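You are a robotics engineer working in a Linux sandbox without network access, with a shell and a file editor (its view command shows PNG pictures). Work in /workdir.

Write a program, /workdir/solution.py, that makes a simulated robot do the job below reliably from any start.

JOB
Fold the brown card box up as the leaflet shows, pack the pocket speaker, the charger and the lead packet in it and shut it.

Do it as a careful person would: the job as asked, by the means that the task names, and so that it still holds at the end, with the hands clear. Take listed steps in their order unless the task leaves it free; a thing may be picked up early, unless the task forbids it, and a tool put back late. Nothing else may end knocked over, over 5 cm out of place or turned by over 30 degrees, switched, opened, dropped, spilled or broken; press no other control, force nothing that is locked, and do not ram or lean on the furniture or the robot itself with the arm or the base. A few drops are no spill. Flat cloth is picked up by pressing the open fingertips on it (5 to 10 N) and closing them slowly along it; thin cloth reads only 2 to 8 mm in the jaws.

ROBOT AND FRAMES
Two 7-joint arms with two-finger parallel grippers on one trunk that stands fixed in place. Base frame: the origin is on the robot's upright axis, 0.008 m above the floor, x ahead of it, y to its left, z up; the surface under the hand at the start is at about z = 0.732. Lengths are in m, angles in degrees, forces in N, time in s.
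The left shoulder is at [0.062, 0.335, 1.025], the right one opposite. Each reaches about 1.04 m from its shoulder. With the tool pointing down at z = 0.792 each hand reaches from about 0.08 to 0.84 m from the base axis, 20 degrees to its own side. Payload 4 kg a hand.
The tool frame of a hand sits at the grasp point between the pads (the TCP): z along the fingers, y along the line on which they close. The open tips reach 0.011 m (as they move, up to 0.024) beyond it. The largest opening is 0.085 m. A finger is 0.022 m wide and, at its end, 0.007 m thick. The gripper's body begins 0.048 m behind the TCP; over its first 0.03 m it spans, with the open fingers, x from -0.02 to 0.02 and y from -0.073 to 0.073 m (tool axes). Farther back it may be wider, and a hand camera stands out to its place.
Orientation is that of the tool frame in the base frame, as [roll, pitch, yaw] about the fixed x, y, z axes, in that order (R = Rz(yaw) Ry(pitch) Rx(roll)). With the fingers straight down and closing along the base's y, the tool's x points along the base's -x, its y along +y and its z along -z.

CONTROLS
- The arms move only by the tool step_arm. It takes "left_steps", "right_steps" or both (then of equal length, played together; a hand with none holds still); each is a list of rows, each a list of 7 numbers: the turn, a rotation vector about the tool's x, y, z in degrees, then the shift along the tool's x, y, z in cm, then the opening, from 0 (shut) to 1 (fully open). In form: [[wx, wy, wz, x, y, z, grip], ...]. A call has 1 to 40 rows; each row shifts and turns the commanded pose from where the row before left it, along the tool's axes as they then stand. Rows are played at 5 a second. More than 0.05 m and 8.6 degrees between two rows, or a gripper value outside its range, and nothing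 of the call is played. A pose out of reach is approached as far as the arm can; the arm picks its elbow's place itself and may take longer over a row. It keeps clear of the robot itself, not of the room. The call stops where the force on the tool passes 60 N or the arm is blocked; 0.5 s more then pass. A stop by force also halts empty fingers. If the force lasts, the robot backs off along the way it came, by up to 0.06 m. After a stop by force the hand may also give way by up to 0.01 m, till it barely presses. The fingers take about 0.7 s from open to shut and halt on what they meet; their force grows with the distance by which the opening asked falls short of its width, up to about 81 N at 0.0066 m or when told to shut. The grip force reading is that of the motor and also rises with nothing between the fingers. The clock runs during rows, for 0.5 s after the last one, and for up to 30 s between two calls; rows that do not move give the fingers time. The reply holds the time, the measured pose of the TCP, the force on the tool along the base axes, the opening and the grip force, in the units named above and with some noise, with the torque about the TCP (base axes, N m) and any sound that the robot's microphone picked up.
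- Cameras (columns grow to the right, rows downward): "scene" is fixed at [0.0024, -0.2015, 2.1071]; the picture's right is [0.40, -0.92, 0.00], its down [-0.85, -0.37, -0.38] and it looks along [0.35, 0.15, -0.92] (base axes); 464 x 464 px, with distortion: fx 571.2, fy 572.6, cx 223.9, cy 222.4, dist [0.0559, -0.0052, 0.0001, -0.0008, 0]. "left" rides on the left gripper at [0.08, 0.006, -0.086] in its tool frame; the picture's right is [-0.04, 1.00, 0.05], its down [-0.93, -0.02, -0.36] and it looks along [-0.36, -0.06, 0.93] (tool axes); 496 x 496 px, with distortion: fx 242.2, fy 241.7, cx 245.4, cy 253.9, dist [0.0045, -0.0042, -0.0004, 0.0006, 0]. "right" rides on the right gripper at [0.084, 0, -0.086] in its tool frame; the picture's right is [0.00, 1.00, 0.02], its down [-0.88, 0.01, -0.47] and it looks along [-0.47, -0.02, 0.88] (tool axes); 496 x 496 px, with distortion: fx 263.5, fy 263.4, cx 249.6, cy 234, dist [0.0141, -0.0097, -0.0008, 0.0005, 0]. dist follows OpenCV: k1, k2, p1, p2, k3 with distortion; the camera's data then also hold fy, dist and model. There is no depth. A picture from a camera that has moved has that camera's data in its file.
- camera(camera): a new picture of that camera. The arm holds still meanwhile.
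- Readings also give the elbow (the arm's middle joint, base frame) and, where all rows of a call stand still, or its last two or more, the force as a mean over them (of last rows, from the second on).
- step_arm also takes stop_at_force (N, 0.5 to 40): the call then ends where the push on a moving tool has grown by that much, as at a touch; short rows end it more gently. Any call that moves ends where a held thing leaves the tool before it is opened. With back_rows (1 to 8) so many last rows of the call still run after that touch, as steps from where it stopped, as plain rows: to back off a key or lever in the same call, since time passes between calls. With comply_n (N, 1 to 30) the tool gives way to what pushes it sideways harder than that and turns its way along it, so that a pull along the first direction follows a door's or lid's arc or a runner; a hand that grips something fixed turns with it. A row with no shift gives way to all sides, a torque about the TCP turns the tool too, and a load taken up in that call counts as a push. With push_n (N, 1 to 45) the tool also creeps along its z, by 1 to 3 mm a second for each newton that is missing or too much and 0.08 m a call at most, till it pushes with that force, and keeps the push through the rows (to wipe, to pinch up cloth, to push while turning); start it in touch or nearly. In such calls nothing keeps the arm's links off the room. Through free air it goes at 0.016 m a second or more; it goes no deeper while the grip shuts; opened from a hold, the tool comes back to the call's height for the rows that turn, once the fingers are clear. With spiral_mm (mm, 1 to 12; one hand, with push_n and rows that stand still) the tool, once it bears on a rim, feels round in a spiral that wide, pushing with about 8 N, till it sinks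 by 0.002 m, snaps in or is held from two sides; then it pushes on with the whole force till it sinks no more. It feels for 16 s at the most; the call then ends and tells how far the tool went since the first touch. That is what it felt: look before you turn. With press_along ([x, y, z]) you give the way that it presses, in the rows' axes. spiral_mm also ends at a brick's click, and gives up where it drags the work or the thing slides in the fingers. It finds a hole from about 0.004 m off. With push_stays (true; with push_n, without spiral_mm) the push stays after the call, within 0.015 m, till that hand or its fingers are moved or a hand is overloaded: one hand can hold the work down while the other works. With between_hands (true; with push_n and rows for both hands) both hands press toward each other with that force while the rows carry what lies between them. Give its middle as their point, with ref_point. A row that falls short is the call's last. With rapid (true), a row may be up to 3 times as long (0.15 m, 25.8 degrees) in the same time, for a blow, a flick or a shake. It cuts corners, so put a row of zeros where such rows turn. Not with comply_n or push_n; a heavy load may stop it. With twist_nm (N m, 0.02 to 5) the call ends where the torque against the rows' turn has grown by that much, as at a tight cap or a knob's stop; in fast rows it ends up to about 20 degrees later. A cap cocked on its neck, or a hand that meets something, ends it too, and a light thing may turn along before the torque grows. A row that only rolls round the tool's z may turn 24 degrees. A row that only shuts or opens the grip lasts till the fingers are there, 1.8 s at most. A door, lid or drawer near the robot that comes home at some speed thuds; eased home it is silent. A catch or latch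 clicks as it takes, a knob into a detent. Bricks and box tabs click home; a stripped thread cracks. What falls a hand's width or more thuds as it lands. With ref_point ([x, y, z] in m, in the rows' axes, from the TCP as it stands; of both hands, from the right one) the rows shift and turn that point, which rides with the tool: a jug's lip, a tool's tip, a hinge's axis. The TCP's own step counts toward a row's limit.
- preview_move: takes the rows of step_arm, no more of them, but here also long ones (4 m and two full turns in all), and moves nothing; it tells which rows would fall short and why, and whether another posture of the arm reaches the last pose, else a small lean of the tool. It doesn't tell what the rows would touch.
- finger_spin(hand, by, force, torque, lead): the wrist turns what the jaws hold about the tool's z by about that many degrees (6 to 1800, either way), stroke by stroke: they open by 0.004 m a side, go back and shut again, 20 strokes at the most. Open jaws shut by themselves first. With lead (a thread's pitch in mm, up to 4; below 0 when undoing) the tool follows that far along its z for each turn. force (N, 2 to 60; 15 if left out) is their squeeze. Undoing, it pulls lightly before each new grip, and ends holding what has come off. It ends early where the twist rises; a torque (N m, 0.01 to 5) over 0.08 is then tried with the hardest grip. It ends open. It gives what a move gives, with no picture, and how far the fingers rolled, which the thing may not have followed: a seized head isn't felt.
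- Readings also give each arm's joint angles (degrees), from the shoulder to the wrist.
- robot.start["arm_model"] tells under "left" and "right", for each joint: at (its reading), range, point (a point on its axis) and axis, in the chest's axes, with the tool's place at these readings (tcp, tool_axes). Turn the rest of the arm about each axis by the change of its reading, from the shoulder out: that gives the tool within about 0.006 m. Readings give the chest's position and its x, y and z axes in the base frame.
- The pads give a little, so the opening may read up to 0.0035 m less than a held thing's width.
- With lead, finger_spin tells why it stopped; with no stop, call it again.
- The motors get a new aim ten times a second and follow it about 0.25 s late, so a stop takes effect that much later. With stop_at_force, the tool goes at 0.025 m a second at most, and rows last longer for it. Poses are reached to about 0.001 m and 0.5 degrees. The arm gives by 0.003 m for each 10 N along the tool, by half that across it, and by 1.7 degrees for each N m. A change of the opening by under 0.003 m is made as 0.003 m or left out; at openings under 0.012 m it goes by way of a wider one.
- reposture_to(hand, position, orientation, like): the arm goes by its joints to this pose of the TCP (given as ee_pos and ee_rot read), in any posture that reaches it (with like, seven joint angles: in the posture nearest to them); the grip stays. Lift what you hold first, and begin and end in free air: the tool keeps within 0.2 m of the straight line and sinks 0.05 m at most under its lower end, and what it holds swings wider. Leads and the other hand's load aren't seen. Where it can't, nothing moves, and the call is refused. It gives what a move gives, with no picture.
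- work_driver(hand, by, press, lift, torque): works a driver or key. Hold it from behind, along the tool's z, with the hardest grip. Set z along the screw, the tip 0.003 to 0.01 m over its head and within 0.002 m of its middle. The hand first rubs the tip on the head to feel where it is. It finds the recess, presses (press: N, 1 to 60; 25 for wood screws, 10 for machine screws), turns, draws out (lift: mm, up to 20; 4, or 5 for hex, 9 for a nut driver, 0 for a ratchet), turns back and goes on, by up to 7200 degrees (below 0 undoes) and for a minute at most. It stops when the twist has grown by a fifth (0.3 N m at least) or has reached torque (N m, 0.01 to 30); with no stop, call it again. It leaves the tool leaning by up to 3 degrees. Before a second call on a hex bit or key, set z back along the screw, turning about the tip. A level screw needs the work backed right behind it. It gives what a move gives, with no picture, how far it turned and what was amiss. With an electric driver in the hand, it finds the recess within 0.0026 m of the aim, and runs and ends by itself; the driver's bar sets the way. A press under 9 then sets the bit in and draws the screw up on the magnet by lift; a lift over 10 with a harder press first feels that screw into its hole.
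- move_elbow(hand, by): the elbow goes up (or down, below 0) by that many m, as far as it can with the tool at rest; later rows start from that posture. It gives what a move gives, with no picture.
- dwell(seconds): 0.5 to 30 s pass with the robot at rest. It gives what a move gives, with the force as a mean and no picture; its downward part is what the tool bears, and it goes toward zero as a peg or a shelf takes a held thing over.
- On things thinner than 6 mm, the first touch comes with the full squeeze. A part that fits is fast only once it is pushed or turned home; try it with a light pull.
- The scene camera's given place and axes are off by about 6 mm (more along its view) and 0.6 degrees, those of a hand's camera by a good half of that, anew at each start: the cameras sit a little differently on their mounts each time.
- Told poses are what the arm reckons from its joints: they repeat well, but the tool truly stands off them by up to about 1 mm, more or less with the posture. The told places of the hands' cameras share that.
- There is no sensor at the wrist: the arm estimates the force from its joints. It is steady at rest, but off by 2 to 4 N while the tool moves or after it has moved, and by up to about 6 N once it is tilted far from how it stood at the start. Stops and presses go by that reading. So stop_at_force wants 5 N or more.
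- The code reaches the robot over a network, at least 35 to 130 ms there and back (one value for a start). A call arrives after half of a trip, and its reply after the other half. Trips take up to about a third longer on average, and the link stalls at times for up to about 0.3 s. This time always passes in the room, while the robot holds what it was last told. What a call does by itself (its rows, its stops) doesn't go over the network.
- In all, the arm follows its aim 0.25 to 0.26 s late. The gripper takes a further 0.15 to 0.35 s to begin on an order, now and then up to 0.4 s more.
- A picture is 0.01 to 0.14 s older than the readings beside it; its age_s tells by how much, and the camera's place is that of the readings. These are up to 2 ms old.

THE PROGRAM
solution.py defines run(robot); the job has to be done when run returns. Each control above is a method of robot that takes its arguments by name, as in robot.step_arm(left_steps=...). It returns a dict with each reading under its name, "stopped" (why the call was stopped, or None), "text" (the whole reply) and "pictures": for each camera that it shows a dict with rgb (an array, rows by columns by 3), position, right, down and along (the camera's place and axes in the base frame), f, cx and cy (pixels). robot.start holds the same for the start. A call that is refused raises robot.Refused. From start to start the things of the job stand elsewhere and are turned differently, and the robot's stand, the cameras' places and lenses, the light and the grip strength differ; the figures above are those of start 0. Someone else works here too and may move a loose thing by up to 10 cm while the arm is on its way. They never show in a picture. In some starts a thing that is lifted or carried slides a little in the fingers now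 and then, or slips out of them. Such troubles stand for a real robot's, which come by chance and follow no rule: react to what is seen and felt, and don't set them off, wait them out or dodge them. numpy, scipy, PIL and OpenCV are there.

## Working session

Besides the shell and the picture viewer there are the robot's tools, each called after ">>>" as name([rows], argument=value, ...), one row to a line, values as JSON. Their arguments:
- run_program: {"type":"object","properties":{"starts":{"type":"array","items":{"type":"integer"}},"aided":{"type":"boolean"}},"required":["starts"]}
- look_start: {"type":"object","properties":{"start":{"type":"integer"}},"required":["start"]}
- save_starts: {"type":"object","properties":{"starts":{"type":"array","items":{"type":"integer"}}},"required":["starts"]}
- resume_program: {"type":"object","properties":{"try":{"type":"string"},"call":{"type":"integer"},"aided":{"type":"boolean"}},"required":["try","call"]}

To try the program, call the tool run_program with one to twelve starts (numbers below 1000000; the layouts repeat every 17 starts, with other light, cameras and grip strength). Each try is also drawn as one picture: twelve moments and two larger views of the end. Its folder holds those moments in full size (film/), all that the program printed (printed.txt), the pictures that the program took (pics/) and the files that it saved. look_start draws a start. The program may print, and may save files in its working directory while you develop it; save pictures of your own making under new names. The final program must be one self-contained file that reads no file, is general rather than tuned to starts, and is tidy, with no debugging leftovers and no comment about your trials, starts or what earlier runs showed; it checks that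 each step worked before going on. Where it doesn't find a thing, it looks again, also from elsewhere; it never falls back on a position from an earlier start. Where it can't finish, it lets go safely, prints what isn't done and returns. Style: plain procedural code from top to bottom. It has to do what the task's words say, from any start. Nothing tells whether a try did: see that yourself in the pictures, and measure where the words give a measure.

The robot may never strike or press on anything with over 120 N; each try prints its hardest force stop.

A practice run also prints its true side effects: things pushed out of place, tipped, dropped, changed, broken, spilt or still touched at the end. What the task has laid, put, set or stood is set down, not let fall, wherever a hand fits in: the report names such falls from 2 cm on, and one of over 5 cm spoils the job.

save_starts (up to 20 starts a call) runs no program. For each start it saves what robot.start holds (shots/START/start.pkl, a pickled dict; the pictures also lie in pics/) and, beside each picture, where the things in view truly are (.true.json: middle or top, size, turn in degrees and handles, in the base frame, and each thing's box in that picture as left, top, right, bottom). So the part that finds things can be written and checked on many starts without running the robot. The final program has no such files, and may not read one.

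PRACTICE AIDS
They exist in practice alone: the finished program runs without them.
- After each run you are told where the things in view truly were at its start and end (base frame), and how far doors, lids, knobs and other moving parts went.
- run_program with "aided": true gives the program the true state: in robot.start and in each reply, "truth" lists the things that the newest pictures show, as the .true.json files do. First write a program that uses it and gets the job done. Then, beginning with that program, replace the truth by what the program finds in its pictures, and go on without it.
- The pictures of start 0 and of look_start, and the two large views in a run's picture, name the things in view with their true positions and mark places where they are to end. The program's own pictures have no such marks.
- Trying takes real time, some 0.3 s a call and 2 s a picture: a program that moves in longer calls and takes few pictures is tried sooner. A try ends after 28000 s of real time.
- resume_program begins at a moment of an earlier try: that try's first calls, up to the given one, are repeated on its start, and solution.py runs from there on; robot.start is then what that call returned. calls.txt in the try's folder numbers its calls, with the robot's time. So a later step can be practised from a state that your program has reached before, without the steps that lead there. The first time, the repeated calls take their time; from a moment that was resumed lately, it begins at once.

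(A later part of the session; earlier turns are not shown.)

View /workdir/tmp/b.png

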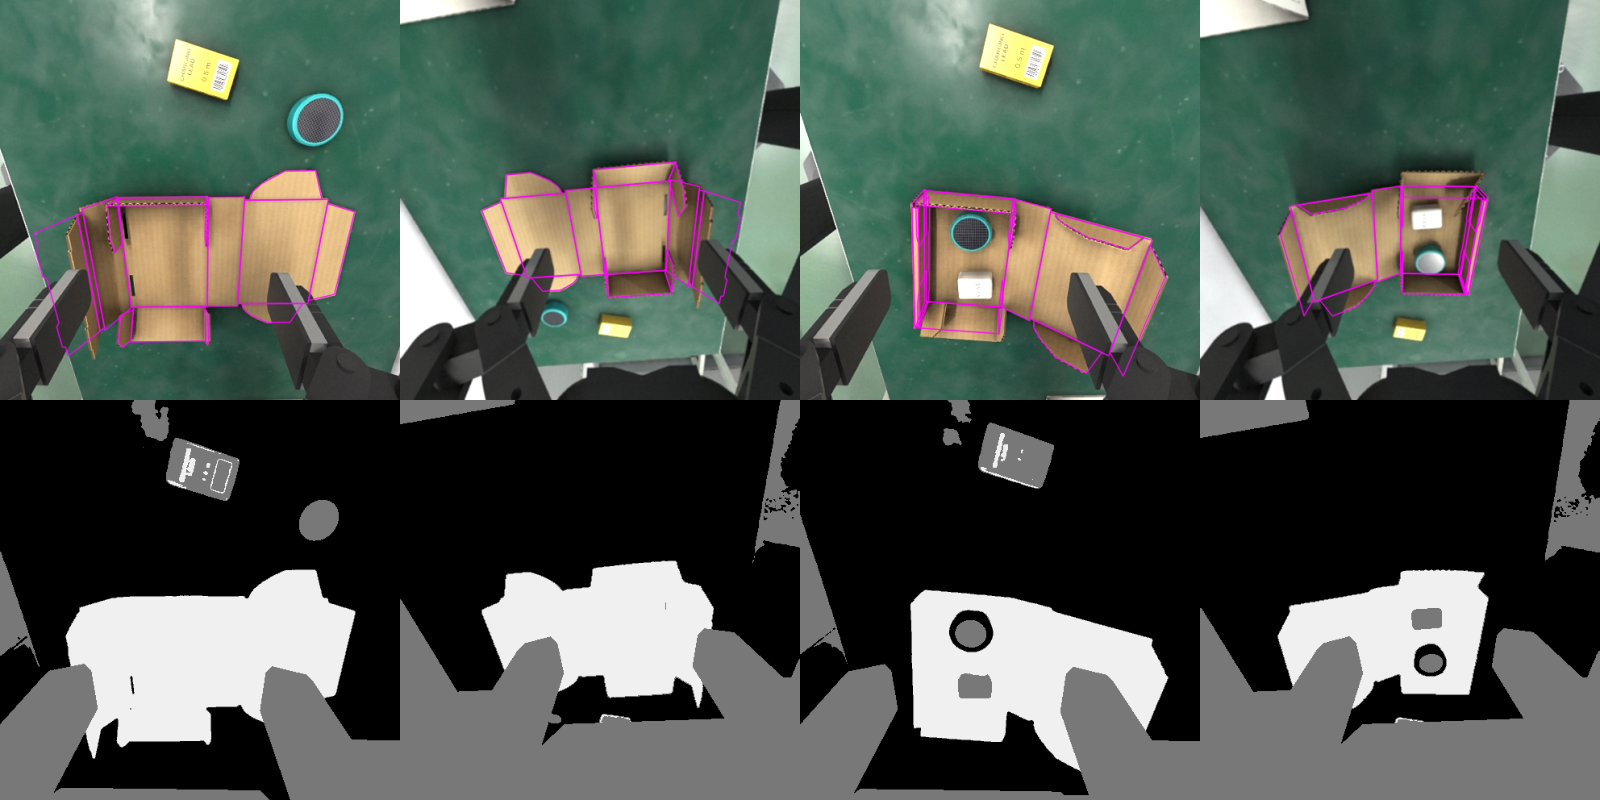

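```bash
cd /workdir && wc -l src/*.py && cat src/10_head.py src/20_move.py
```

```text
  148 src/10_head.py
  181 src/20_move.py
  197 src/30_see.py
  203 src/40_table.py
  111 src/50_survey.py
  123 src/60_things.py
  353 src/70_fold.py
   38 src/90_run.py
 1354 total
"""Fold the card box, pack the speaker, the charger and the lead packet, and shut it.

Lengths are in mm and angles in degrees. The box frame has its origin on the table under the
middle of the box's base, x toward its right side, y toward its lid and z up.
"""
import contextlib
import re

import cv2
import numpy as np
from scipy import ndimage
from scipy.optimize import least_squares
from scipy.spatial.transform import Rotation


class Trouble(Exception):
    """A step has not worked."""


LEFT, RIGHT = "left", "right"
HANDS = (LEFT, RIGHT)
SIDE = {LEFT: -1, RIGHT: 1}
OTHER = {LEFT: RIGHT, RIGHT: LEFT}
SHOULDER = {LEFT: np.array([62.0, 335, 1025]), RIGHT: np.array([62.0, -335, 1025])}
WRIST_REACH = 720.0   # from the shoulder
WRIST_HEIGHT = 333.0  # over the fingertips
OPEN = 85.0
CARD = 3.0
CLEAR = 190.0   # the height at which the fingertips pass over the box
SPEAKER, CHARGER, PACKET = THINGS = ("pocket speaker", "charger", "lead packet")
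THING_HEIGHT = 20.0
GRIP_HEIGHT, CARRY_HEIGHT = 7.0, 68.0   # of the fingertips, on a lying thing and over the box's walls
SQUEEZE = {SPEAKER: 16, CHARGER: 16, PACKET: 5}   # the least grip force in N; the packet is a light carton
SLOTS = {SPEAKER: (-43, 6, 150), CHARGER: (53, 3, 180), PACKET: (10, 6, 180)}   # x, y and the camera's azimuth


def mirrored(outline):
    return [(-x, y) for x, y in reversed(outline)]


def symmetric(half):
    return half + mirrored(half)


# Each panel of the flat blank: the panel it hangs on, the way it points, its crease's distance
# from the middle and its anticlockwise outline.
PANELS = {
    "base": (None, (0, 1), 0, symmetric([(86.5, -56.5), (86.5, 56.5)])),
    "front wall": ("base", (0, -1), 56.5, symmetric([(88.2, -101.9), (88.2, -56.5)])),
    "wall top": ("front wall", (0, -1), 101.9, symmetric([(83.4, -108.5), (83.4, -101.9)])),
    "inner wall": ("wall top", (0, -1), 108.5, symmetric(
        [(29.5, -151), (33, -154), (63, -154), (66.5, -151), (81, -151), (83.8, -108.5)])),
    "back wall": ("base", (0, 1), 56.5, symmetric([(86, 56.5), (86, 101.6)])),
    "lid": ("back wall", (0, 1), 101.6, symmetric([(81.9, 101.6), (81.9, 204.7)])),
    "flap": ("lid", (0, 1), 204.7, symmetric([(76.3, 204.7), (64.8, 240.3)])),
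}
for flank, turned in ((RIGHT, list), (LEFT, mirrored)):
    PANELS[flank + " side"] = ("base", (SIDE[flank], 0), 86.5, turned(
        [(86.5, -53.2), (131.4, -53.2), (131.4, 53.2), (86.5, 53.2)]))
    PANELS[flank + " front ear"] = (flank + " side", (0, -1), 53.2, turned(
        [(90, -53.2), (90, -111), (119.7, -111), (129.5, -91.5), (129.5, -53.2)]))
    PANELS[flank + " back ear"] = (flank + " side", (0, 1), 53.2, turned(
        [(90, 53.2), (129.5, 53.2), (129.5, 85), (119.7, 104.8), (90, 104.8)]))
    PANELS[flank + " wing"] = ("lid", (SIDE[flank], 0), 81.9, turned(
        [(81.9, 107.5), (93, 111.3), (103.3, 121.5), (118.3, 147), (118.3, 183), (81.9, 196.8)]))

BLANK_MIDDLE = (0, 44, 0)
NOTCH = (115, 113.5)    # where a fingertip fits between a back ear and a wing
# Outlines in the box frame: the flat blank, what the fingers need of the table, and what the hands need over it.
BLANK = symmetric([(0, -154), (81, -154), (105, -125), (131, -95), (131, -30), (131, 30), (131, 90), (125, 140),
                   (118, 185), (92, 213), (65, 241), (0, 241)])
FINGER_ROOM = symmetric([(20, -180), (85, -155), (142, -105), (165, -15), (165, 15), (142, 100), (120, 185), (65, 241)])
HAND_ROOM = [(240, -110), (270, -30), (300, 30), (300, 90), (270, 130), (230, 170), (170, 180), (120, 200), (70, 245),
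             (0, 265), (-70, 265), (-140, 255), (-280, 230), (-350, 215)]
MAP_MIDDLE, MAP_REACH, MAP_STEP = np.array([500, 0]), 700, 5

link = {}       # the robot
reading = {}    # its newest readings
aim = {}        # each hand's commanded TCP, tool axes and opening
eyes = {}       # each hand camera's white balance and mounting error
box = {}        # the box's place and yaw, its crease angles, and the angles that its loose creases may have
table = {}      # maps of the room that the table leaves
things = {}     # the things that lie on the table, as last seen


# ---------------------------------------------------------------- geometry

def vec(*values):
    return np.array(values, float)


def sin(angle):
    return np.sin(np.radians(angle))


def cos(angle):
    return np.cos(np.radians(angle))


def wrap(angle, middle=0, period=360):
    return (angle - middle + period / 2) % period - period / 2 + middle


def rot(axis, angle):
    return Rotation.from_euler(axis, angle, degrees=True).as_matrix()


def to_base(points):
    return np.asarray(points, float) @ rot("z", box["yaw"]).T + box["at"]


def to_box(points):
    return (np.asarray(points, float) - box["at"]) @ rot("z", box["yaw"])


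def box_pose():
    return vec(*box["at"][:2], box["yaw"])


def set_box(x, y, yaw):
    box["at"] = vec(x, y, box["at"][2])
    box["yaw"] = float(yaw)


def panel_poses(folds):
    """Each panel's turn and shift from the flat blank to the given crease angles."""
    poses = {}
    for name, (parent, way, distance, _) in PANELS.items():
        turn = Rotation.from_rotvec(vec(way[1], -way[0], 0) * np.radians(folds[name])).as_matrix()
        crease = vec(way[0] * distance, way[1] * distance, CARD / 2)
        axes, shift = poses.get(parent, (np.eye(3), np.zeros(3)))
        poses[name] = axes @ turn, axes @ (crease - turn @ crease) + shift
    return poses


def folded(panels, points):
    """Where points of the flat blank, each on the panel of a given number, now are in the base frame."""
    axes, shifts = map(np.array, zip(*panel_poses(box["folds"]).values()))
    return to_base(np.einsum("nij,nj->ni", axes[panels], points) + shifts[panels])


def panel_shapes(folds):
    """Each panel's corners and normal in the box frame."""
    poses = panel_poses(folds)
    return {name: (np.array([(x, y, CARD / 2) for x, y in panel[3]]) @ poses[name][0].T + poses[name][1],
                   poses[name][0][:, 2]) for name, panel in PANELS.items()}


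# ---------------------------------------------------------------- moving the hands

def ask(control, **arguments):
    """Call one of the robot's controls and keep its readings."""
    try:
        reply = getattr(link["robot"], control)(**arguments)
    except link["robot"].Refused as refusal:
        raise Trouble(f"{control} was refused: {refusal}") from refusal
    reading.update(reply)
    return reply


def wait(seconds):
    ask("dwell", seconds=seconds)


def opening(hand):
    return float(np.clip(reading[hand + "_grip_width"] * 1000, 0, OPEN))


def tool_pose(hand):
    """The measured TCP, tool axes and opening."""
    return np.array(reading[hand + "_ee_pos"]) * 1000, rot("xyz", reading[hand + "_ee_rot"]), opening(hand)


def tip_length(width):
    """How far the fingertips stand beyond the TCP at an opening."""
    return np.sqrt(57.5 ** 2 - (width / 2 - 5.7) ** 2) - 33.4


def fingertips(hand):
    """The measured middle of the fingertips in the box frame."""
    place, axes, width = tool_pose(hand)
    return to_box(place + axes[:, 2] * tip_length(width))


def pointing(camera, lean=0, toward=0):
    """Tool axes with the fingers down, the camera at one azimuth and the wrist leaning toward another."""
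    return rot("z", toward) @ rot("y", lean) @ rot("z", camera - toward) @ np.diag([1.0, -1, -1])


def azimuth(hand, axes):
    """Where the camera stands, counted within the range that the hand's wrist can roll through."""
    return wrap(np.degrees(np.arctan2(axes[1, 0] + axes[0, 1], axes[0, 0] - axes[1, 1])), 25 * SIDE[hand])


def waypoint(point, axes, width=0, step=40, offset=(0, 0, 0)):
    """A waypoint that brings the fingertips' middle, or a point of the tool offset from it, to a point."""
    return point - axes @ (vec(*offset) + (0, 0, tip_length(width))), axes, width, step


def spot(point, axes, width=0, step=40, offset=(0, 0, 0)):
    """A waypoint given in the box frame."""
    return waypoint(to_base(point), rot("z", box["yaw"]) @ axes, width, step, offset)


def above(place, height, axes, width=0, step=40):
    """A waypoint at a height over a place on the table, given in the base frame."""
    return waypoint(vec(*place[:2], box["at"][2] + height), axes, width, step)


def shifted(pose, shift, step=40):
    """A waypoint that lies off a pose by a shift along the box's axes."""
    return pose[0] + rot("z", box["yaw"]) @ vec(*shift), pose[1], pose[2], step


def within_reach(hand, pose):
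    """A waypoint, leaned about its fingertips toward the shoulder as far as the wrist needs to get there."""
    place, axes, width, step = pose
    tips = place + axes[:, 2] * tip_length(width)
    pivot = np.cross(SHOULDER[hand] - tips, axes[:, 2])
    degree = Rotation.from_rotvec(pivot / np.linalg.norm(pivot), degrees=True).as_matrix()
    for _ in range(40):
        if np.linalg.norm(tips - axes[:, 2] * WRIST_HEIGHT - SHOULDER[hand]) > WRIST_REACH:
            axes = degree @ axes
    return waypoint(tips, axes, width, step)


def turn_between(first, second):
    return Rotation.from_matrix(first[1].T @ second[1]).as_rotvec(degrees=True)


def stretch(starts, ends):
    """For each hand, the poses row by row from a pose to a waypoint, the same number for both hands."""
    rolls, turns, count = {}, {}, 1
    for hand, start in starts.items():
        end = ends[hand]
        roll = azimuth(hand, end[1]) - azimuth(hand, start[1])
        rolls[hand] = roll if abs(roll) > 120 else 0
        turns[hand] = turn_between((None, rot("z", rolls[hand]) @ start[1]), end)
        count = max(count, np.linalg.norm(end[0] - start[0]) / end[3] - 1e-6,
                    (np.linalg.norm(turns[hand]) + abs(rolls[hand])) / 8.4)
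    shares = np.linspace(0, 1, int(np.ceil(count)) + 1)[1:]
    return {hand: [(start[0] + (ends[hand][0] - start[0]) * share,
                    rot("z", rolls[hand] * share) @ start[1]
                    @ Rotation.from_rotvec(turns[hand] * share, degrees=True).as_matrix(),
                    start[2] + (ends[hand][2] - start[2]) * share) for share in shares]
            for hand, start in starts.items()}


def rows_along(poses):
    return [[*map(float, turn_between(first, second)), *map(float, first[1].T @ (second[0] - first[0]) / 10),
             float(np.clip(second[2] / OPEN, 0, 1))] for first, second in zip(poses, poses[1:])]


def anchor(hands, share=1.0):
    """Draw the record of the commanded poses toward the measured ones."""
    for hand in hands:
        place, axes, width = aim[hand]
        turn = Rotation.from_rotvec(share * turn_between(aim[hand], tool_pose(hand)), degrees=True)
        aim[hand] = place + share * (tool_pose(hand)[0] - place), axes @ turn.as_matrix(), width


def move(paths, touch=None, holding=False):
    """Take the hands through their waypoints together. Tells whether a touch of the given force ended it."""
    trails = {hand: [aim[hand]] for hand in paths}
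    for index in range(max(map(len, paths.values()))):
        ends = {hand: within_reach(hand, path[min(index, len(path) - 1)]) for hand, path in paths.items()}
        for hand, poses in stretch({hand: trail[-1] for hand, trail in trails.items()}, ends).items():
            trails[hand] += poses
    options = {"stop_at_force": touch} if touch else {}
    done, count = 0, min(map(len, trails.values())) - 1
    while done < count:
        rows = {hand + "_steps": rows_along([aim[hand]] + trail[done + 1:done + 41]) for hand, trail in trails.items()}
        reply = ask("step_arm", **rows, **options)
        stop = re.search(r"stopped in row (\d+)", reply["text"])
        done = min(done + (int(stop.group(1)) if stop else 40), count)
        aim.update({hand: trail[done] for hand, trail in trails.items()})
        short = re.findall(r"short by ([\d.]+) m and ([\d.]+) degrees", reply["text"])
        if not reply["stopped"] and not short:
            continue
        anchor(HANDS if reply["stopped"] else [hand for hand in HANDS if hand + " hand out of reach" in reply["text"]])
        if any(float(metres) > 0.006 or float(degrees) > 4 for metres, degrees in short):
            raise Trouble("a pose is out of reach")
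        if "as much as was asked" in reply["text"]:
            return True
        if "left the tool" in reply["text"] and not holding:
            done -= 1
        elif reply["stopped"]:
            raise Trouble(f"the arm stopped: {reply['stopped']}")
    return False


def glide(paths, holding=False):
    """A move that ends in free air."""
    move(paths, holding=holding)
    anchor(paths, 0.4)


def check_grip(hand, layers, what):
    """Make sure that the shut fingers hold so many layers of card."""
    wait(0.7)
    if not layers * CARD - 2 < opening(hand) < layers * CARD + 3:
        raise Trouble(f"the {hand} hand does not hold the {what}")


def outward(hand):
    """The azimuth of a hand's own side of the box."""
    return 90 - 90 * SIDE[hand]


def raise_hands(height):
    """Take the fingertips straight up to at least a height over the table."""
    paths = {hand: [shifted(aim[hand], (0, 0, height - fingertips(hand)[2]), 30)]
             for hand in HANDS if fingertips(hand)[2] < height - 5}
    if paths:
        move(paths)


def let_go():
    """Ease off, open whatever grips, and draw both hands back along their fingers and then up."""
    paths = {}
    for hand in HANDS:
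        place, axes, width = tool_pose(hand)
        width = min(width + 20, OPEN) if width > 1.5 else 0
        paths[hand] = [(place, axes, aim[hand][2], 5)] + [(place, axes, width, 5)] * 4
        paths[hand].append((place - axes[:, 2] * 60, axes, width, 12))
    move(paths)
    raise_hands(CLEAR)
```

```bash
cd /workdir && cat src/30_see.py src/40_table.py
```

```text
# ---------------------------------------------------------------- pictures

def make_view(picture, hand, tool):
    """A hand camera's picture, white-balanced on the grey fingers, with its geometry."""
    view = {"hand": hand, "tool": tool, "size": picture["rgb"].shape[0], "told": np.array(picture["position"]) * 1000,
            "axes": np.array([picture["right"], picture["down"], picture["along"]]),
            "focal": vec(picture["f"], picture.get("fy", picture["f"])), "middle": vec(picture["cx"], picture["cy"]),
            "dist": picture.get("dist", np.zeros(5)), "rgb": picture["rgb"].astype(np.float32)}
    view["fingers"] = finger_mask(view)
    if eyes[hand]["gain"] is None:
        grey = np.median(view["rgb"][ndimage.binary_erosion(view["fingers"], iterations=14)], axis=0) + 1
        eyes[hand]["gain"] = np.clip(grey[1] / grey, 0.75, 1.3).astype(np.float32)
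    view["rgb"] = np.minimum(view["rgb"] * eyes[hand]["gain"], 255 * eyes[hand]["gain"].min())
    red, blue, _ = hues(cv2.GaussianBlur(view["rgb"], (0, 0), 1))
    brown = (red > 0.03) & (red - blue > 0.18) & (red - blue < 0.55 + 3 * red)
    view["card"] = (brown.astype(np.float32) - (red < -0.09)) * ~view["fingers"]
    return view


def hues(rgb):
    """Redness, blueness and brightness, each as a logarithm."""
    logs = np.log(np.maximum(rgb, 0) + 4)
    return logs[..., 0] - logs[..., 1], logs[..., 2] - logs[..., 1], logs[..., 1]


def camera_place(view):
    return view["told"] + eyes[view["hand"]]["error"][:3] @ view["axes"]


def project(view, points):
    """The pixels at which points of the base frame show."""
    axes = Rotation.from_rotvec(eyes[view["hand"]]["error"][3:], degrees=True).as_matrix() @ view["axes"]
    local = (points - camera_place(view)) @ axes.T
    depth = np.maximum(local[..., 2], 5)
    x, y = local[..., 0] / depth, local[..., 1] / depth
    k1, k2, p1, p2 = view["dist"][:4]
    r2 = np.minimum(x * x + y * y, 3)
    radial = 1 + k1 * r2 + k2 * r2 * r2 + 2 * (p1 * y + p2 * x)
    return np.stack([x * radial + p2 * r2, y * radial + p1 * r2], axis=-1) * view["focal"] + view["middle"]


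def pixels(image, places, outside=0.0):
    return cv2.remap(image, places.astype(np.float32), None, cv2.INTER_LINEAR, borderValue=(outside,) * 3)


def outline_mask(view, solids):
    """The pixels that convex solids cover, each given by its corners in the base frame."""
    mask = np.zeros((view["size"], view["size"]), np.uint8)
    for corners in solids:
        hull = cv2.convexHull(np.round(project(view, corners) * 16).astype(np.int32))
        cv2.fillConvexPoly(mask, hull, 1, shift=4)
    return mask > 0


def finger_mask(view):
    """The pixels that the camera's own gripper covers."""
    place, axes, width = view["tool"]
    tip, gap = tip_length(width), width / 2
    parts = [(11, [(gap, tip), (gap + 13, tip - 5), (gap + 14, tip - 47), (gap, tip - 47)]),
             (17, [(gap + 2, tip - 40), (gap + 31, tip - 40), (66 + gap / 4, -63), (60, -80), (7, -80)]),
             (21, [(0, -45), (22, -45), (45, -70), (0, -80)])]
    solids = [np.array([(x, way * y, z) for x in (-half, half) for y, z in profile]) @ axes.T + place
              for half, profile in parts for way in (-1, 1)]
    return ndimage.binary_dilation(outline_mask(view, solids), iterations=8)


def ground(middle, reach, step, height=0.0):
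    """A square grid of points at a height over the table; rows run along x and columns along y."""
    offsets = np.arange(-reach, reach + step / 2, step)
    x, y = np.meshgrid(middle[0] + offsets, middle[1] + offsets, indexing="ij")
    return np.dstack([x, y, np.full_like(x, box["at"][2] + height, float)])


def box_mask(view, folds):
    return outline_mask(view, [to_base(np.vstack([corners + normal * CARD / 2, corners - normal * CARD / 2]))
                               for corners, normal in panel_shapes(folds).values()])


# ---------------------------------------------------------------- finding the box

def search_box(views, middle, reach, yaws):
    """Put the box where its outline matches the card in the pictures best."""
    step, half = 5, 300
    best = (-np.inf, *box["at"][:2], box["yaw"])
    maps = [pixels(view["card"], project(view, ground(middle, reach + half, step))) for view in views]
    for yaw in yaws:
        set_box(*middle[:2], yaw)
        score = 0
        for view, seen in zip(views, maps):
            eye = camera_place(view) - box["at"]
            shape = np.zeros((2 * half // step + 1,) * 2, np.float32)
            for corners, _ in panel_shapes(box["folds"]).values():
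                corners = to_base(corners) - box["at"]
                shadow = eye + (corners - eye) * eye[2] / np.maximum(eye[2] - corners[:, 2:], 20)
                cv2.fillPoly(shape, [np.round((shadow[:, 1::-1] + half) / step * 16).astype(np.int32)], 1, shift=4)
            near = cv2.dilate(shape, np.ones((9, 9)))
            score = score + cv2.matchTemplate(seen, 2 * shape - near, cv2.TM_CCORR)
        row, column = np.unravel_index(score.argmax(), score.shape)
        best = max(best, (score.max(), middle[0] - reach + row * step, middle[1] - reach + column * step, yaw))
    set_box(*best[1:])


def search_fold(views, panel, angles):
    """Set a crease to the angle at which the box covers the card in the pictures best."""
    def score(angle):
        folds = {**box["folds"], panel: angle}
        covered = [view["card"][box_mask(view, folds) & ~view["fingers"]] for view in views]
        return sum(card.sum() - 0.5 * np.sum(card == 0) for card in covered) - abs(angle - box["folds"][panel])

    box["folds"][panel] = float(max(angles, key=score))


def outline_points(view):
    """Points along the box's outline in a picture: their panels, flat places, pixels and outward ways."""
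    panels, points, alongs, outs = [], [], [], []
    for index, (name, (axes, shift)) in enumerate(panel_poses(box["folds"]).items()):
        eye = (to_box(camera_place(view)) - shift) @ axes
        corners = np.array([(x, y, CARD / 2) for x, y in PANELS[name][3]])
        for start, end in zip(corners, np.roll(corners, -1, axis=0)):
            length = np.linalg.norm(end - start)
            along = (end - start) / length
            out = vec(along[1], -along[0], 0)
            face = vec(0, 0, -np.sign((eye - start) @ out * (eye - start)[2]))
            for distance in np.arange(length / 2 % 3, length, 3):
                panels.append(index)
                points.append(start + along * distance + face * CARD / 2)
                alongs.append(along)
                outs.append(out + face)
    panels, points = np.array(panels), np.array(points)
    places, ahead, outside = (project(view, folded(panels, points + step)) for step in (0, alongs, outs))
    ways = (ahead - places)[:, ::-1] * (1, -1)
    ways *= np.sign((ways * (outside - places)).sum(axis=1, keepdims=True))
    ways /= np.linalg.norm(ways, axis=1, keepdims=True) + 1e-9
    covered = (box_mask(view, box["folds"]) | view["fingers"]).astype(np.float32)
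    free = pixels(covered, places[:, None] + ways[:, None] * vec(2.5, 4, 6, 8)[:, None], 1).max(axis=1) < 0.5
    return panels[free], points[free], places[free], ways[free]


def find_edges(view, span):
    """The outline's points, each moved to the nearest edge of card within a span, and which of them have one."""
    panels, points, places, ways = outline_points(view)
    if not len(points):
        return panels, points, places, ways, np.zeros(0, bool)
    offsets = np.arange(-span - 3, span + 3.1, 0.25)
    lines = places[:, None] + ways[:, None] * offsets[:, None]
    card = pixels(view["card"], lines)
    fall = -ndimage.gaussian_filter1d(pixels(view["rgb"], lines)[..., 0], 3, axis=1, order=1)[:, 12:-12]
    fall *= (card[:, :-24] > 0.5) & (card[:, 24:] < -0.5)
    places = places + ways * offsets[12 + fall.argmax(axis=1), None]
    return panels, points, places, ways, fall.max(axis=1) > 0.3


def fit_box(views, loose=(), calibrate=False):
    """Fit the box's pose, its loose creases and, if asked, the cameras' mounting errors to the pictures.

    Gives the share of the outline that then lies on an edge.
    """
    def misses(values):
        set_box(*values[:3])
        box["folds"].update(zip(loose, values[3:]))
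        for hand, error in zip(HANDS, values[3 + len(loose):].reshape(-1, 6)):
            eyes[hand]["error"] = error
        return np.concatenate([((project(view, folded(panels, points)) - places) * ways).sum(axis=1)[found]
                               for view, (panels, points, places, ways, found) in zip(views, edges)])

    start = vec(*box_pose(), *[box["folds"][panel] for panel in loose], *np.zeros(12 * calibrate))
    weights = vec(0.05, 0.05, 0.1, *[0.15] * len(loose), *[0.6, 0.6, 0.6, 5, 5, 5] * 2 * calibrate)
    values = start
    for span in (14, 8, 4, 2.5):
        edges = [find_edges(view, span) for view in views]
        values = least_squares(lambda trial: np.append(misses(trial), (trial - start) * weights), values,
                               loss="cauchy", f_scale=span / 3, max_nfev=12).x
        close = np.abs(misses(values)) < 1.5
    return close.sum() / max(60, sum(len(edge[0]) for edge in edges))


def locate_box(views):
    """Measure the box's pose and its loose creases, searching around where it was. Tells whether it was found."""
    pose, folds = box_pose(), dict(box["folds"])
    results = []
    for reach, turn in ((0, 0), (130, 40), (250, 180)):
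        if reach:
            search_box(views, pose, reach, pose[2] + np.arange(-turn, turn + 1, 5))
        for panel, angles in box["loose"].items():
            search_fold(views, panel, angles)
        results.append((fit_box(views, list(box["loose"])), box_pose(), box["folds"]))
        set_box(*pose)
        box["folds"] = dict(folds)
        if results[-1][0] > 0.75:
            break
    share, pose, folds = max(results, key=lambda result: result[0])
    if share > 0.45:
        set_box(*pose)
        box["folds"] = folds
    return share > 0.45


# ---------------------------------------------------------------- finding the things and the free table

def classify_blob(top, foot, rgb, grid):
    """Which of the things a blob is, if any: its name, middle, width, length and heading."""
    red, blue, light = hues(rgb)
    rim = ndimage.binary_dilation(top, iterations=3) & ~ndimage.binary_dilation(top)
    points = grid[top][:, :2]
    radii = np.linalg.norm(grid[top & ~ndimage.binary_erosion(top)][:, :2] - points.mean(axis=0), axis=1)
    yellow = np.mean(blue[top] < -0.35)
    cell = np.linalg.norm(grid[0, 1] - grid[0, 0])
    if 13 < radii.mean() < 28 and radii.std() < 0.06 * radii.mean() and yellow < 0.05 and np.median(red[rim]) < -0.2:
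        grille = ndimage.binary_dilation(top, iterations=3) & (red > np.median(red[rim]) / 2)
        across = 2 * np.sqrt(grille.sum() / np.pi) * cell / 0.78
        return {"name": SPEAKER, "at": points.mean(axis=0), "width": across, "length": across, "heading": None}
    if foot.sum() < 100:
        return None
    middle, sides, heading = cv2.minAreaRect(grid[foot][:, :2].astype(np.float32))
    width, length = sorted(sides)
    thing = {"at": vec(*middle), "width": width, "length": length, "heading": heading + 90 * (sides[0] < sides[1])}
    if not 24 < width < 46 or foot.sum() * cell ** 2 < 0.8 * width * length:
        return None
    if yellow > 0.1 and 48 < length < 74:
        return dict(thing, name=PACKET)
    if yellow < 0.03 and 1.12 * width < length < 56 and np.median(light[top]) > np.median(light[rim]):
        return dict(thing, name=CHARGER)
    return None


def things_in(view, middle, reach):
    """The things that a picture shows whole within reach of a point."""
    beside_box = ~ndimage.binary_dilation(box_mask(view, box["folds"]), iterations=3)
    odd = (view["card"] == 0) | (view["card"] > 0) & beside_box
    grid = ground(middle, reach, 1.5, THING_HEIGHT)
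    places = project(view, grid)
    tops = pixels(odd.astype(np.float32), places, 1) > 0.5
    tops = cv2.morphologyEx(tops.astype(np.uint8), cv2.MORPH_OPEN, np.ones((3, 3)))
    feet = pixels(odd.astype(np.float32), project(view, ground(middle, reach, 1.5, CARD))) > 0.5
    rgb = pixels(view["rgb"], places)
    labels, _ = ndimage.label(tops)
    found = []
    for label, window in enumerate(ndimage.find_objects(labels), 1):
        if not all(14 < part.stop - part.start < 70 for part in window):
            continue
        window = tuple(slice(max(part.start - 5, 0), part.stop + 5) for part in window)
        top = ndimage.binary_opening(ndimage.binary_fill_holes(labels[window] == label), iterations=3)
        foot = ndimage.binary_fill_holes(top & feet[window])
        thing = top.any() and classify_blob(top, foot, rgb[window], grid[window])
        if thing:
            eye = camera_place(view) - vec(*thing["at"], box["at"][2])
            found.append(dict(thing, slant=np.linalg.norm(eye) ** 2 / eye[2]))
    return found


def find_things(views, middle, reach):
    """Each thing as the nearest and steepest picture shows it."""
    found = {}
    for thing in sorted((thing for view in views for thing in things_in(view, middle, reach)),
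                        key=lambda thing: thing["slant"]):
        if all(np.linalg.norm(thing["at"] - other["at"]) > 25 for other in found.values()):
            found.setdefault(thing["name"], thing)
    return found


def signed_distance(mask):
    """How far each cell of the table's map lies outside a mask."""
    return (ndimage.distance_transform_edt(~mask) - ndimage.distance_transform_edt(mask)) * MAP_STEP


def map_cells(points):
    return (np.asarray(points)[..., :2] - MAP_MIDDLE + MAP_REACH) / MAP_STEP


def room(kind, points):
    """How far points lie inside the table's edges ("edge") or off what stands on and behind it ("tall")."""
    cells = map_cells(points)
    values = ndimage.map_coordinates(table[kind], cells.reshape(-1, 2).T, order=1, mode="nearest")
    return values.reshape(cells.shape[:-1])


def placed(points, poses):
    """Points of the box frame's floor, in the base frame, for each of an array of the box's poses."""
    x, y = np.array(points, float).T
    at_x, at_y, yaw = np.moveaxis(np.asarray(poses, float)[..., None], -2, 0)
    return np.stack([at_x + x * cos(yaw) - y * sin(yaw), at_y + x * sin(yaw) + y * cos(yaw)], axis=-1)


def swept(outline, poses):
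    """How far each cell of the table's map lies off all that an outline covers at the poses."""
    mask = np.zeros((2 * MAP_REACH // MAP_STEP + 1,) * 2, np.uint8)
    for corners in map_cells(placed(outline, poses)):
        cv2.fillPoly(mask, [np.round(corners[:, ::-1] * 16).astype(np.int32)], 1, shift=4)
    return signed_distance(mask > 0)


def map_table(views):
    """Map the table's edges, which are long lines with green on both sides, and whatever is tall."""
    grid = ground(MAP_MIDDLE, MAP_REACH, MAP_STEP)
    green, detail = np.zeros(grid.shape[:2], bool), np.ones(grid.shape[:2])
    for view in views:
        places = project(view, grid)
        light = np.log(view["rgb"] + 10)
        contrast = np.abs(cv2.GaussianBlur(light, (0, 0), 1) - cv2.GaussianBlur(light, (0, 0), 2.5)).max(axis=2)
        detail = np.minimum(detail, ndimage.maximum_filter(pixels(contrast + view["fingers"], places, 1), 2))
        green |= pixels(view["card"], places) < -0.5
    amid_green = ndimage.binary_erosion(ndimage.binary_dilation(green, iterations=2), iterations=6)
    lines = np.clip(detail / 0.025 - 1, 0, 1) * amid_green
    offsets = grid[..., :2] - to_base(BLANK_MIDDLE)[:2]
    bins = np.arange(60, 800, MAP_STEP)
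    inside, facing = [], 180
    for turn, spread in ((0, 30), (-90, 2), (90, 2)):
        best = (0, 0, 0)
        for angle in facing + turn + np.arange(-spread, spread + 0.1, 0.5):
            sums = np.histogram(offsets[lines > 0] @ (cos(angle), sin(angle)), bins, weights=lines[lines > 0])[0]
            sums = sums - ndimage.median_filter(sums, 15)
            best = max(best, (sums.max() * MAP_STEP, angle, bins[sums.argmax()]))
        length, angle, distance = best
        if not turn:
            angle, distance = (angle, distance) if length > 250 else (180, 150)
            facing = angle
        if not turn or length > 150:
            inside.append(distance - offsets @ (cos(angle), sin(angle)))
    table["edge"] = np.min(inside, axis=0)
    tall = ~green & (inside[0] > 20) & (swept(BLANK, [box_pose()]) > 8)
    table["tall"] = signed_distance(ndimage.binary_opening(tall, np.ones((70 // MAP_STEP,) * 2)))


# ---------------------------------------------------------------- planning

def lack(have, want):
    """The square of what is missing at the worst of the points along the last axis."""
    return np.maximum(want - have, 0).max(axis=-1) ** 2


def reach_left(hand, places, height):
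    """How much farther a wrist could go than to a height over each of the places."""
    flat = np.linalg.norm(places - SHOULDER[hand][:2], axis=-1)
    return WRIST_REACH - np.hypot(flat, box["at"][2] + height - SHOULDER[hand][2])


def plan_work_pose():
    """The pose at which the box is best folded: front wall to the robot, in reach, with room around it."""
    poses = np.mgrid[425:640:10, -250:330:10, -114:-65:4].reshape(3, -1).T.astype(float)
    cost = (((poses - (480, 0, -90)) / (50, 120, 10)) ** 2).sum(axis=1)
    cost += lack(room("tall", placed(HAND_ROOM, poses)), 35) / 40
    cost += lack(room("edge", placed([(-90, -58), (90, -58), (-140, 0), (140, 0)], poses)), 75) / 150
    cost += lack(reach_left(LEFT, placed([(-112, 222)], poses), 365), 0) / 10
    cost += lack(reach_left(RIGHT, placed([(35, 57)], poses), 520), 0) / 10
    return poses[cost.argmin()]


def plan_route(goal):
    """Poses along which the blank slides to where it has room to turn, turns, and slides to the goal."""
    start = box_pose()
    first, last = placed([BLANK_MIDDLE[:2]], [start, goal])[:, 0]
    turn = wrap(goal[2] - start[2])
    vias = np.vstack([first, last, np.mgrid[380:700:20, -300:360:20].reshape(2, -1).T])[:, None]
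    before, turning, after = (np.clip(np.linspace(0, 3, 61) - leg, 0, 1) for leg in range(3))
    middles = first + (vias - first) * before[:, None] + (last - vias) * after[:, None]
    length = np.linalg.norm(vias - first, axis=2)[:, 0] + np.linalg.norm(vias - last, axis=2)[:, 0]
    best = (np.inf, None)
    for way in [turn] + [turn - 360 * np.sign(turn)] * int(abs(turn) > 150):
        yaws = np.broadcast_to(start[2] + way * turning, middles.shape[:2])
        routes = np.dstack([middles + np.dstack([sin(yaws), -cos(yaws)]) * BLANK_MIDDLE[1], yaws])
        notches = placed([(-NOTCH[0], NOTCH[1]), NOTCH], routes)
        cost = lack(room("tall", placed(BLANK, routes)), 45) / 10 + lack(room("tall", notches), 90) / 10
        cost += lack(room("edge", notches), 25) / 20 + lack(room("edge", middles[:, :, None]), 110) / 50
        cost += lack(notches[..., 0], 280) / 20
        for hand in HANDS:
            own = np.where((SIDE[hand] * sin(yaws) < 0.1)[..., None], notches[:, :, 1], notches[:, :, 0])
            cost += lack(reach_left(hand, own[:, :, None], WRIST_HEIGHT + 70), 0) / 5
        cost = cost.mean(axis=1) + length / 50 + abs(way) / 30
        best = min(best, (cost.min(), routes[cost.argmin()]), key=lambda choice: choice[0])
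    return best[1][np.append(True, np.abs(np.diff(best[1], axis=0)).max(axis=1) > 0.01)]


def plan_parking(near, hand, taken):
    """The nearest free place for a thing, off the cells that the work takes."""
    grid = ground(MAP_MIDDLE, MAP_REACH, MAP_STEP)[..., :2]
    cost = np.linalg.norm(grid - near, axis=2)
    needs = [(taken, 65, 3), (table["tall"], 120, 0.1), (table["edge"], 80, 0.3), (grid[..., 0], 320, 1),
             (reach_left(hand, grid, WRIST_HEIGHT + 130), 30, 1)]
    needs += [(np.linalg.norm(grid - thing["at"], axis=2), 120, 0.2) for thing in things.values()]
    for have, want, weight in needs:
        cost += lack(have[..., None], want) * weight
    return grid[np.unravel_index(cost.argmin(), cost.shape)]


def plan_grip(name, hand):
    """The tool axes that take a thing by its ends with room for the fingers and the camera."""
    thing = things[name]
    cameras = np.arange(0, 360, 15) if thing["heading"] is None else thing["heading"] + vec(-90, 90)
    cameras = wrap(cameras, 25 * SIDE[hand])
    poses = np.array([(*thing["at"], camera) for camera in cameras])
    bearing = np.degrees(np.arctan2(*(thing["at"] - SHOULDER[hand][:2])[::-1]))
    cost = np.abs(cameras - azimuth(hand, aim[hand][1])) + 1e4 * (np.abs(cameras - bearing) > 160)
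    cost += lack(room("tall", placed([(95, 0), (0, -73), (0, 73)], poses)), 30)
    cost += lack(placed([(95, 0)], poses)[..., 0], 220)
    fingers = placed([(0, way * (thing["length"] / 2 + 12)) for way in (-1, 1)], poses)
    for other in things.keys() - {name}:
        cost += lack(np.linalg.norm(fingers - things[other]["at"], axis=2), things[other]["length"] / 2 + 25)
    return pointing(cameras[cost.argmin()])
```

```bash
cd /workdir && cat src/50_survey.py src/60_things.py
```

```text
# ---------------------------------------------------------------- looking round

def look(hands=HANDS):
    return [make_view(ask("camera", camera=hand)["pictures"][hand], hand, tool_pose(hand)) for hand in hands]


def look_from(poses):
    glide({hand: [pose] for hand, pose in poses.items()})
    return look(poses)


def overview(shift=0):
    """Pictures of the whole table: from behind toward the robot, and from the middle to both sides."""
    back = look_from({hand: above((540 - shift, -SIDE[hand] * (170 + shift)), 320, pointing(0, 15, 180), OPEN)
                      for hand in HANDS})
    return back + look_from({hand: above((430 + shift, -SIDE[hand] * (250 + shift)), 320,
                                         pointing(90 * SIDE[hand], 15, 90 * SIDE[hand]), OPEN) for hand in HANDS})


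def over_box(hand, shift=(0, 0), height=CLEAR):
    """Where a hand looks down on the box from its own side."""
    return above(to_base((0, 30, 0))[:2] + shift + vec(0, -110 * SIDE[hand]), height, pointing(-90 * SIDE[hand]), OPEN)


def at_rest(hand):
    return above((400, -400 * SIDE[hand]), 335, pointing(0), OPEN)


def take_posture():
    """Bring both hands to their resting places, elbows up and cameras ahead."""
    raise_hands(335)
    for hand in sorted(HANDS, key=lambda hand: abs(aim[hand][0][1])):
        place, axes, width, _ = at_rest(hand)
        ask("reposture_to", hand=hand, position=(place / 1000).tolist(), like=[-15, -5, 0, 100, 15, 85, -10],
            orientation=Rotation.from_matrix(axes).as_euler("xyz", degrees=True).tolist())
        anchor([hand])


def feel_table():
    """Find the table's height by touching the flat blank with both hands."""
    def press(height, step):
        middle = to_base((0, 10, 0))
        return {hand: [above(middle + vec(0, -75 * SIDE[hand], 0), height, pointing(-90 * SIDE[hand]), 0, step)]
                for hand in HANDS}

    glide(press(35, 30))
    if not move(press(-25, 3), touch=8):
        raise Trouble("the table is not to be felt")
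    box["at"][2] += min(fingertips(hand)[2] for hand in HANDS) - CARD
    move(press(-3, 3))
    box["at"][2] += np.mean([fingertips(hand)[2] for hand in HANDS]) - CARD
    glide(press(60, 30))


def survey():
    """Find the blank, the table's height and edges, the cameras' errors and the things."""
    take_posture()
    for shift in (0, 50, -40):
        views = overview(shift)
        search_box(views, MAP_MIDDLE, 350, range(0, 360, 6))
        if fit_box(views) < 0.2:
            continue
        near = look_from({hand: over_box(hand, height=150) for hand in HANDS})
        search_box(near, box_pose(), 130, box["yaw"] + np.arange(-40, 41, 5))
        feel_table()
        if fit_box(views + near, calibrate=True) > 0.7:
            map_table(views + near)
            things.update(find_things(views + near, MAP_MIDDLE, 600))
            return
    raise Trouble("the flat box is not to be found")


def inspect_box():
    """Look at the box from above, measure where and how it lies, and note the things beside it."""
    raise_hands(CLEAR - 60)
    for shift in ((0, 0), (-50, 0), (0, 70), (0, -70)):
        views = look_from({hand: over_box(hand, shift, CLEAR + np.linalg.norm(shift)) for hand in HANDS})
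        if locate_box(views):
            things.update(find_things(views, box["at"], 350))
            return views
    raise Trouble("the box is not to be seen")


def expect(angles, loose=None):
    """Note the angles that creases should now have, and the angles among which to search for them."""
    box["folds"].update(angles)
    for panel in angles:
        box["loose"].pop(panel, None)
        if loose is not None:
            box["loose"][panel] = loose


def check_folds(panels, least):
    inspect_box()
    for panel in panels:
        if box["folds"][panel] < least:
            raise Trouble(f"the {panel} is not folded")


def persist(step, *arguments):
    """Do a step; after a trouble let go and try it again, three times in all."""
    for tries_left in (2, 1, 0):
        try:
            return step(*arguments)
        except Trouble as trouble:
            if not tries_left:
                raise
            print(f"{trouble}; trying again")
            let_go()


# ---------------------------------------------------------------- handling the things

def seek(name):
    """Look for a thing all over the table, from several places if need be."""
    raise_hands(300)
    for shift in (50, -40, 0, 100):
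        found = find_things(overview(shift), MAP_MIDDLE, 600)
        things.update(found)
        if name in found:
            return
    raise Trouble(f"the {name} is not to be found")


def hover_over(name):
    """Bring a hand just over a thing, as its camera shows it from there. Gives the hand."""
    for _ in range(6):
        if name not in things:
            seek(name)
        hand = LEFT if things[name]["at"][1] > box["at"][1] / 2 else RIGHT
        axes = plan_grip(name, hand)
        raise_hands(CLEAR)
        glide({OTHER[hand]: [at_rest(OTHER[hand])]})
        for height in (150, 55):
            before = things[name]
            views = look_from({hand: above(before["at"], height, axes, OPEN)})
            del things[name]
            things.update(find_things(views, before["at"], 170))
            if name not in things or np.linalg.norm(things[name]["at"] - before["at"]) > 20:
                break
            axes = plan_grip(name, hand)
        else:
            return hand
    raise Trouble(f"the {name} can't be made out")


def pick_up(name):
    """Take a thing by its ends, gently, and lift it a little. Gives the hand."""
    hand = hover_over(name)
    place, axes = things[name]["at"], plan_grip(name, hand)
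    width = min(things[name]["length"] + 13, OPEN)
    glide({hand: [above(place, 45, axes, width), above(place, 32, axes, width, 6)]})
    if move({hand: [above(place, GRIP_HEIGHT, axes, width, 5)]}, touch=10):
        raise Trouble(f"the fingers don't get round the {name}")
    width = things[name]["length"] + 6
    while reading[hand + "_grasp_force"] < SQUEEZE[name]:
        width -= 1.3
        if width < things[name]["length"] - 15:
            raise Trouble(f"the {name} is not between the fingers")
        # The jaws make no change under 3 mm, so each small step goes by way of a wider opening.
        move({hand: [above(place, GRIP_HEIGHT, axes, wider) for wider in (min(width + 4.6, OPEN),) * 2 + (width,) * 3]})
    del things[name]
    carry(hand, name, [above(place, 38, axes, width, 12)])
    return hand


def carry(hand, name, path):
    held = opening(hand)
    glide({hand: path}, holding=True)
    if reading[hand + "_grasp_force"] < SQUEEZE[name] / 3 or opening(hand) < held - 4:
        raise Trouble(f"the {name} has slipped out")


def set_down(hand, name, place, floor):
    """Lower the held thing till it rests at a height over the table, release it and rise."""
    axes, width = aim[hand][1:]
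    move({hand: [above(place, GRIP_HEIGHT + floor, axes, width, 5)]}, touch=9)
    height = fingertips(hand)[2]
    if height > GRIP_HEIGHT + floor + 12:
        glide({hand: [above(place, CARRY_HEIGHT, axes, width, 12)]})
        return False
    width = opening(hand) + 8
    glide({hand: [above(place, height, axes, width)] * 4 + [above(place, 100, axes, width, 15)]})
    return True


def park(name, hand, taken):
    """Set the held thing down on a free place of the table."""
    place = plan_parking(aim[hand][0][:2], hand, taken)
    carry(hand, name, [above(place, fingertips(hand)[2], *aim[hand][1:], 25)])
    if not set_down(hand, name, place, 0):
        raise Trouble(f"the {name} can't be set down")
    things.update(find_things(look([hand]), place, 100))


def clear_away(route):
    """Move aside each thing that lies where the box and the fingers will come. Tells whether there was one."""
    taken = np.minimum(swept(BLANK, route) - 8, swept(FINGER_ROOM, route[-1:]))
    in_the_way = [name for name, thing in things.items()
                  if taken[tuple(map_cells(thing["at"]).astype(int))] < thing["length"] / 2 + 12]
    for name in sorted(in_the_way, key=lambda name: -np.linalg.norm(things[name]["at"] - box["at"][:2])):
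        park(name, pick_up(name), taken)
    return bool(in_the_way)


def is_packed(name, views):
    """Whether a thing shows at its place in the box."""
    x, y, _ = SLOTS[name]
    points = to_base(np.mgrid[x - 10:x + 11:4, y - 14:y + 15:4, 22:23].reshape(3, 1, -1).T)
    return all(np.mean(pixels(view["card"], project(view, points)) > 0.5) < 0.5 for view in views)


def pack(name):
    """Put a thing at its place in the box."""
    if is_packed(name, inspect_box()):
        return
    hand = pick_up(name)
    axes, width = aim[hand][1:]
    x, y, _ = fingertips(hand)
    beside = 180 if x > 130 else -180
    path = [above(to_base((beside, y, 0)), 38, axes, width, 25)] * int(abs(x) < 130 and y > 60)
    path += [above(to_base((beside, 0, 0)), 38, axes, width, 25)] * int(abs(x) > 180 or y > 60)
    path.append(above((path[-1] if path else aim[hand])[0], CARRY_HEIGHT, axes, width, 15))
    place = to_base((*SLOTS[name][:2], 0))
    camera = wrap(box["yaw"] + SLOTS[name][2], np.clip(azimuth(hand, axes), -30, 30), 180)
    carry(hand, name, path + [above(place, CARRY_HEIGHT, pointing(camera), width, 25)])
    if not set_down(hand, name, place, CARD):
        carry(hand, name, [above(to_base((190 * SIDE[hand], 0, 0)), CARRY_HEIGHT, *aim[hand][1:], 25)])
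        park(name, hand, swept(FINGER_ROOM, [box_pose()]))
        raise Trouble(f"the {name} does not go in")
    if not is_packed(name, inspect_box()):
        raise Trouble(f"the {name} is not in the box")
```

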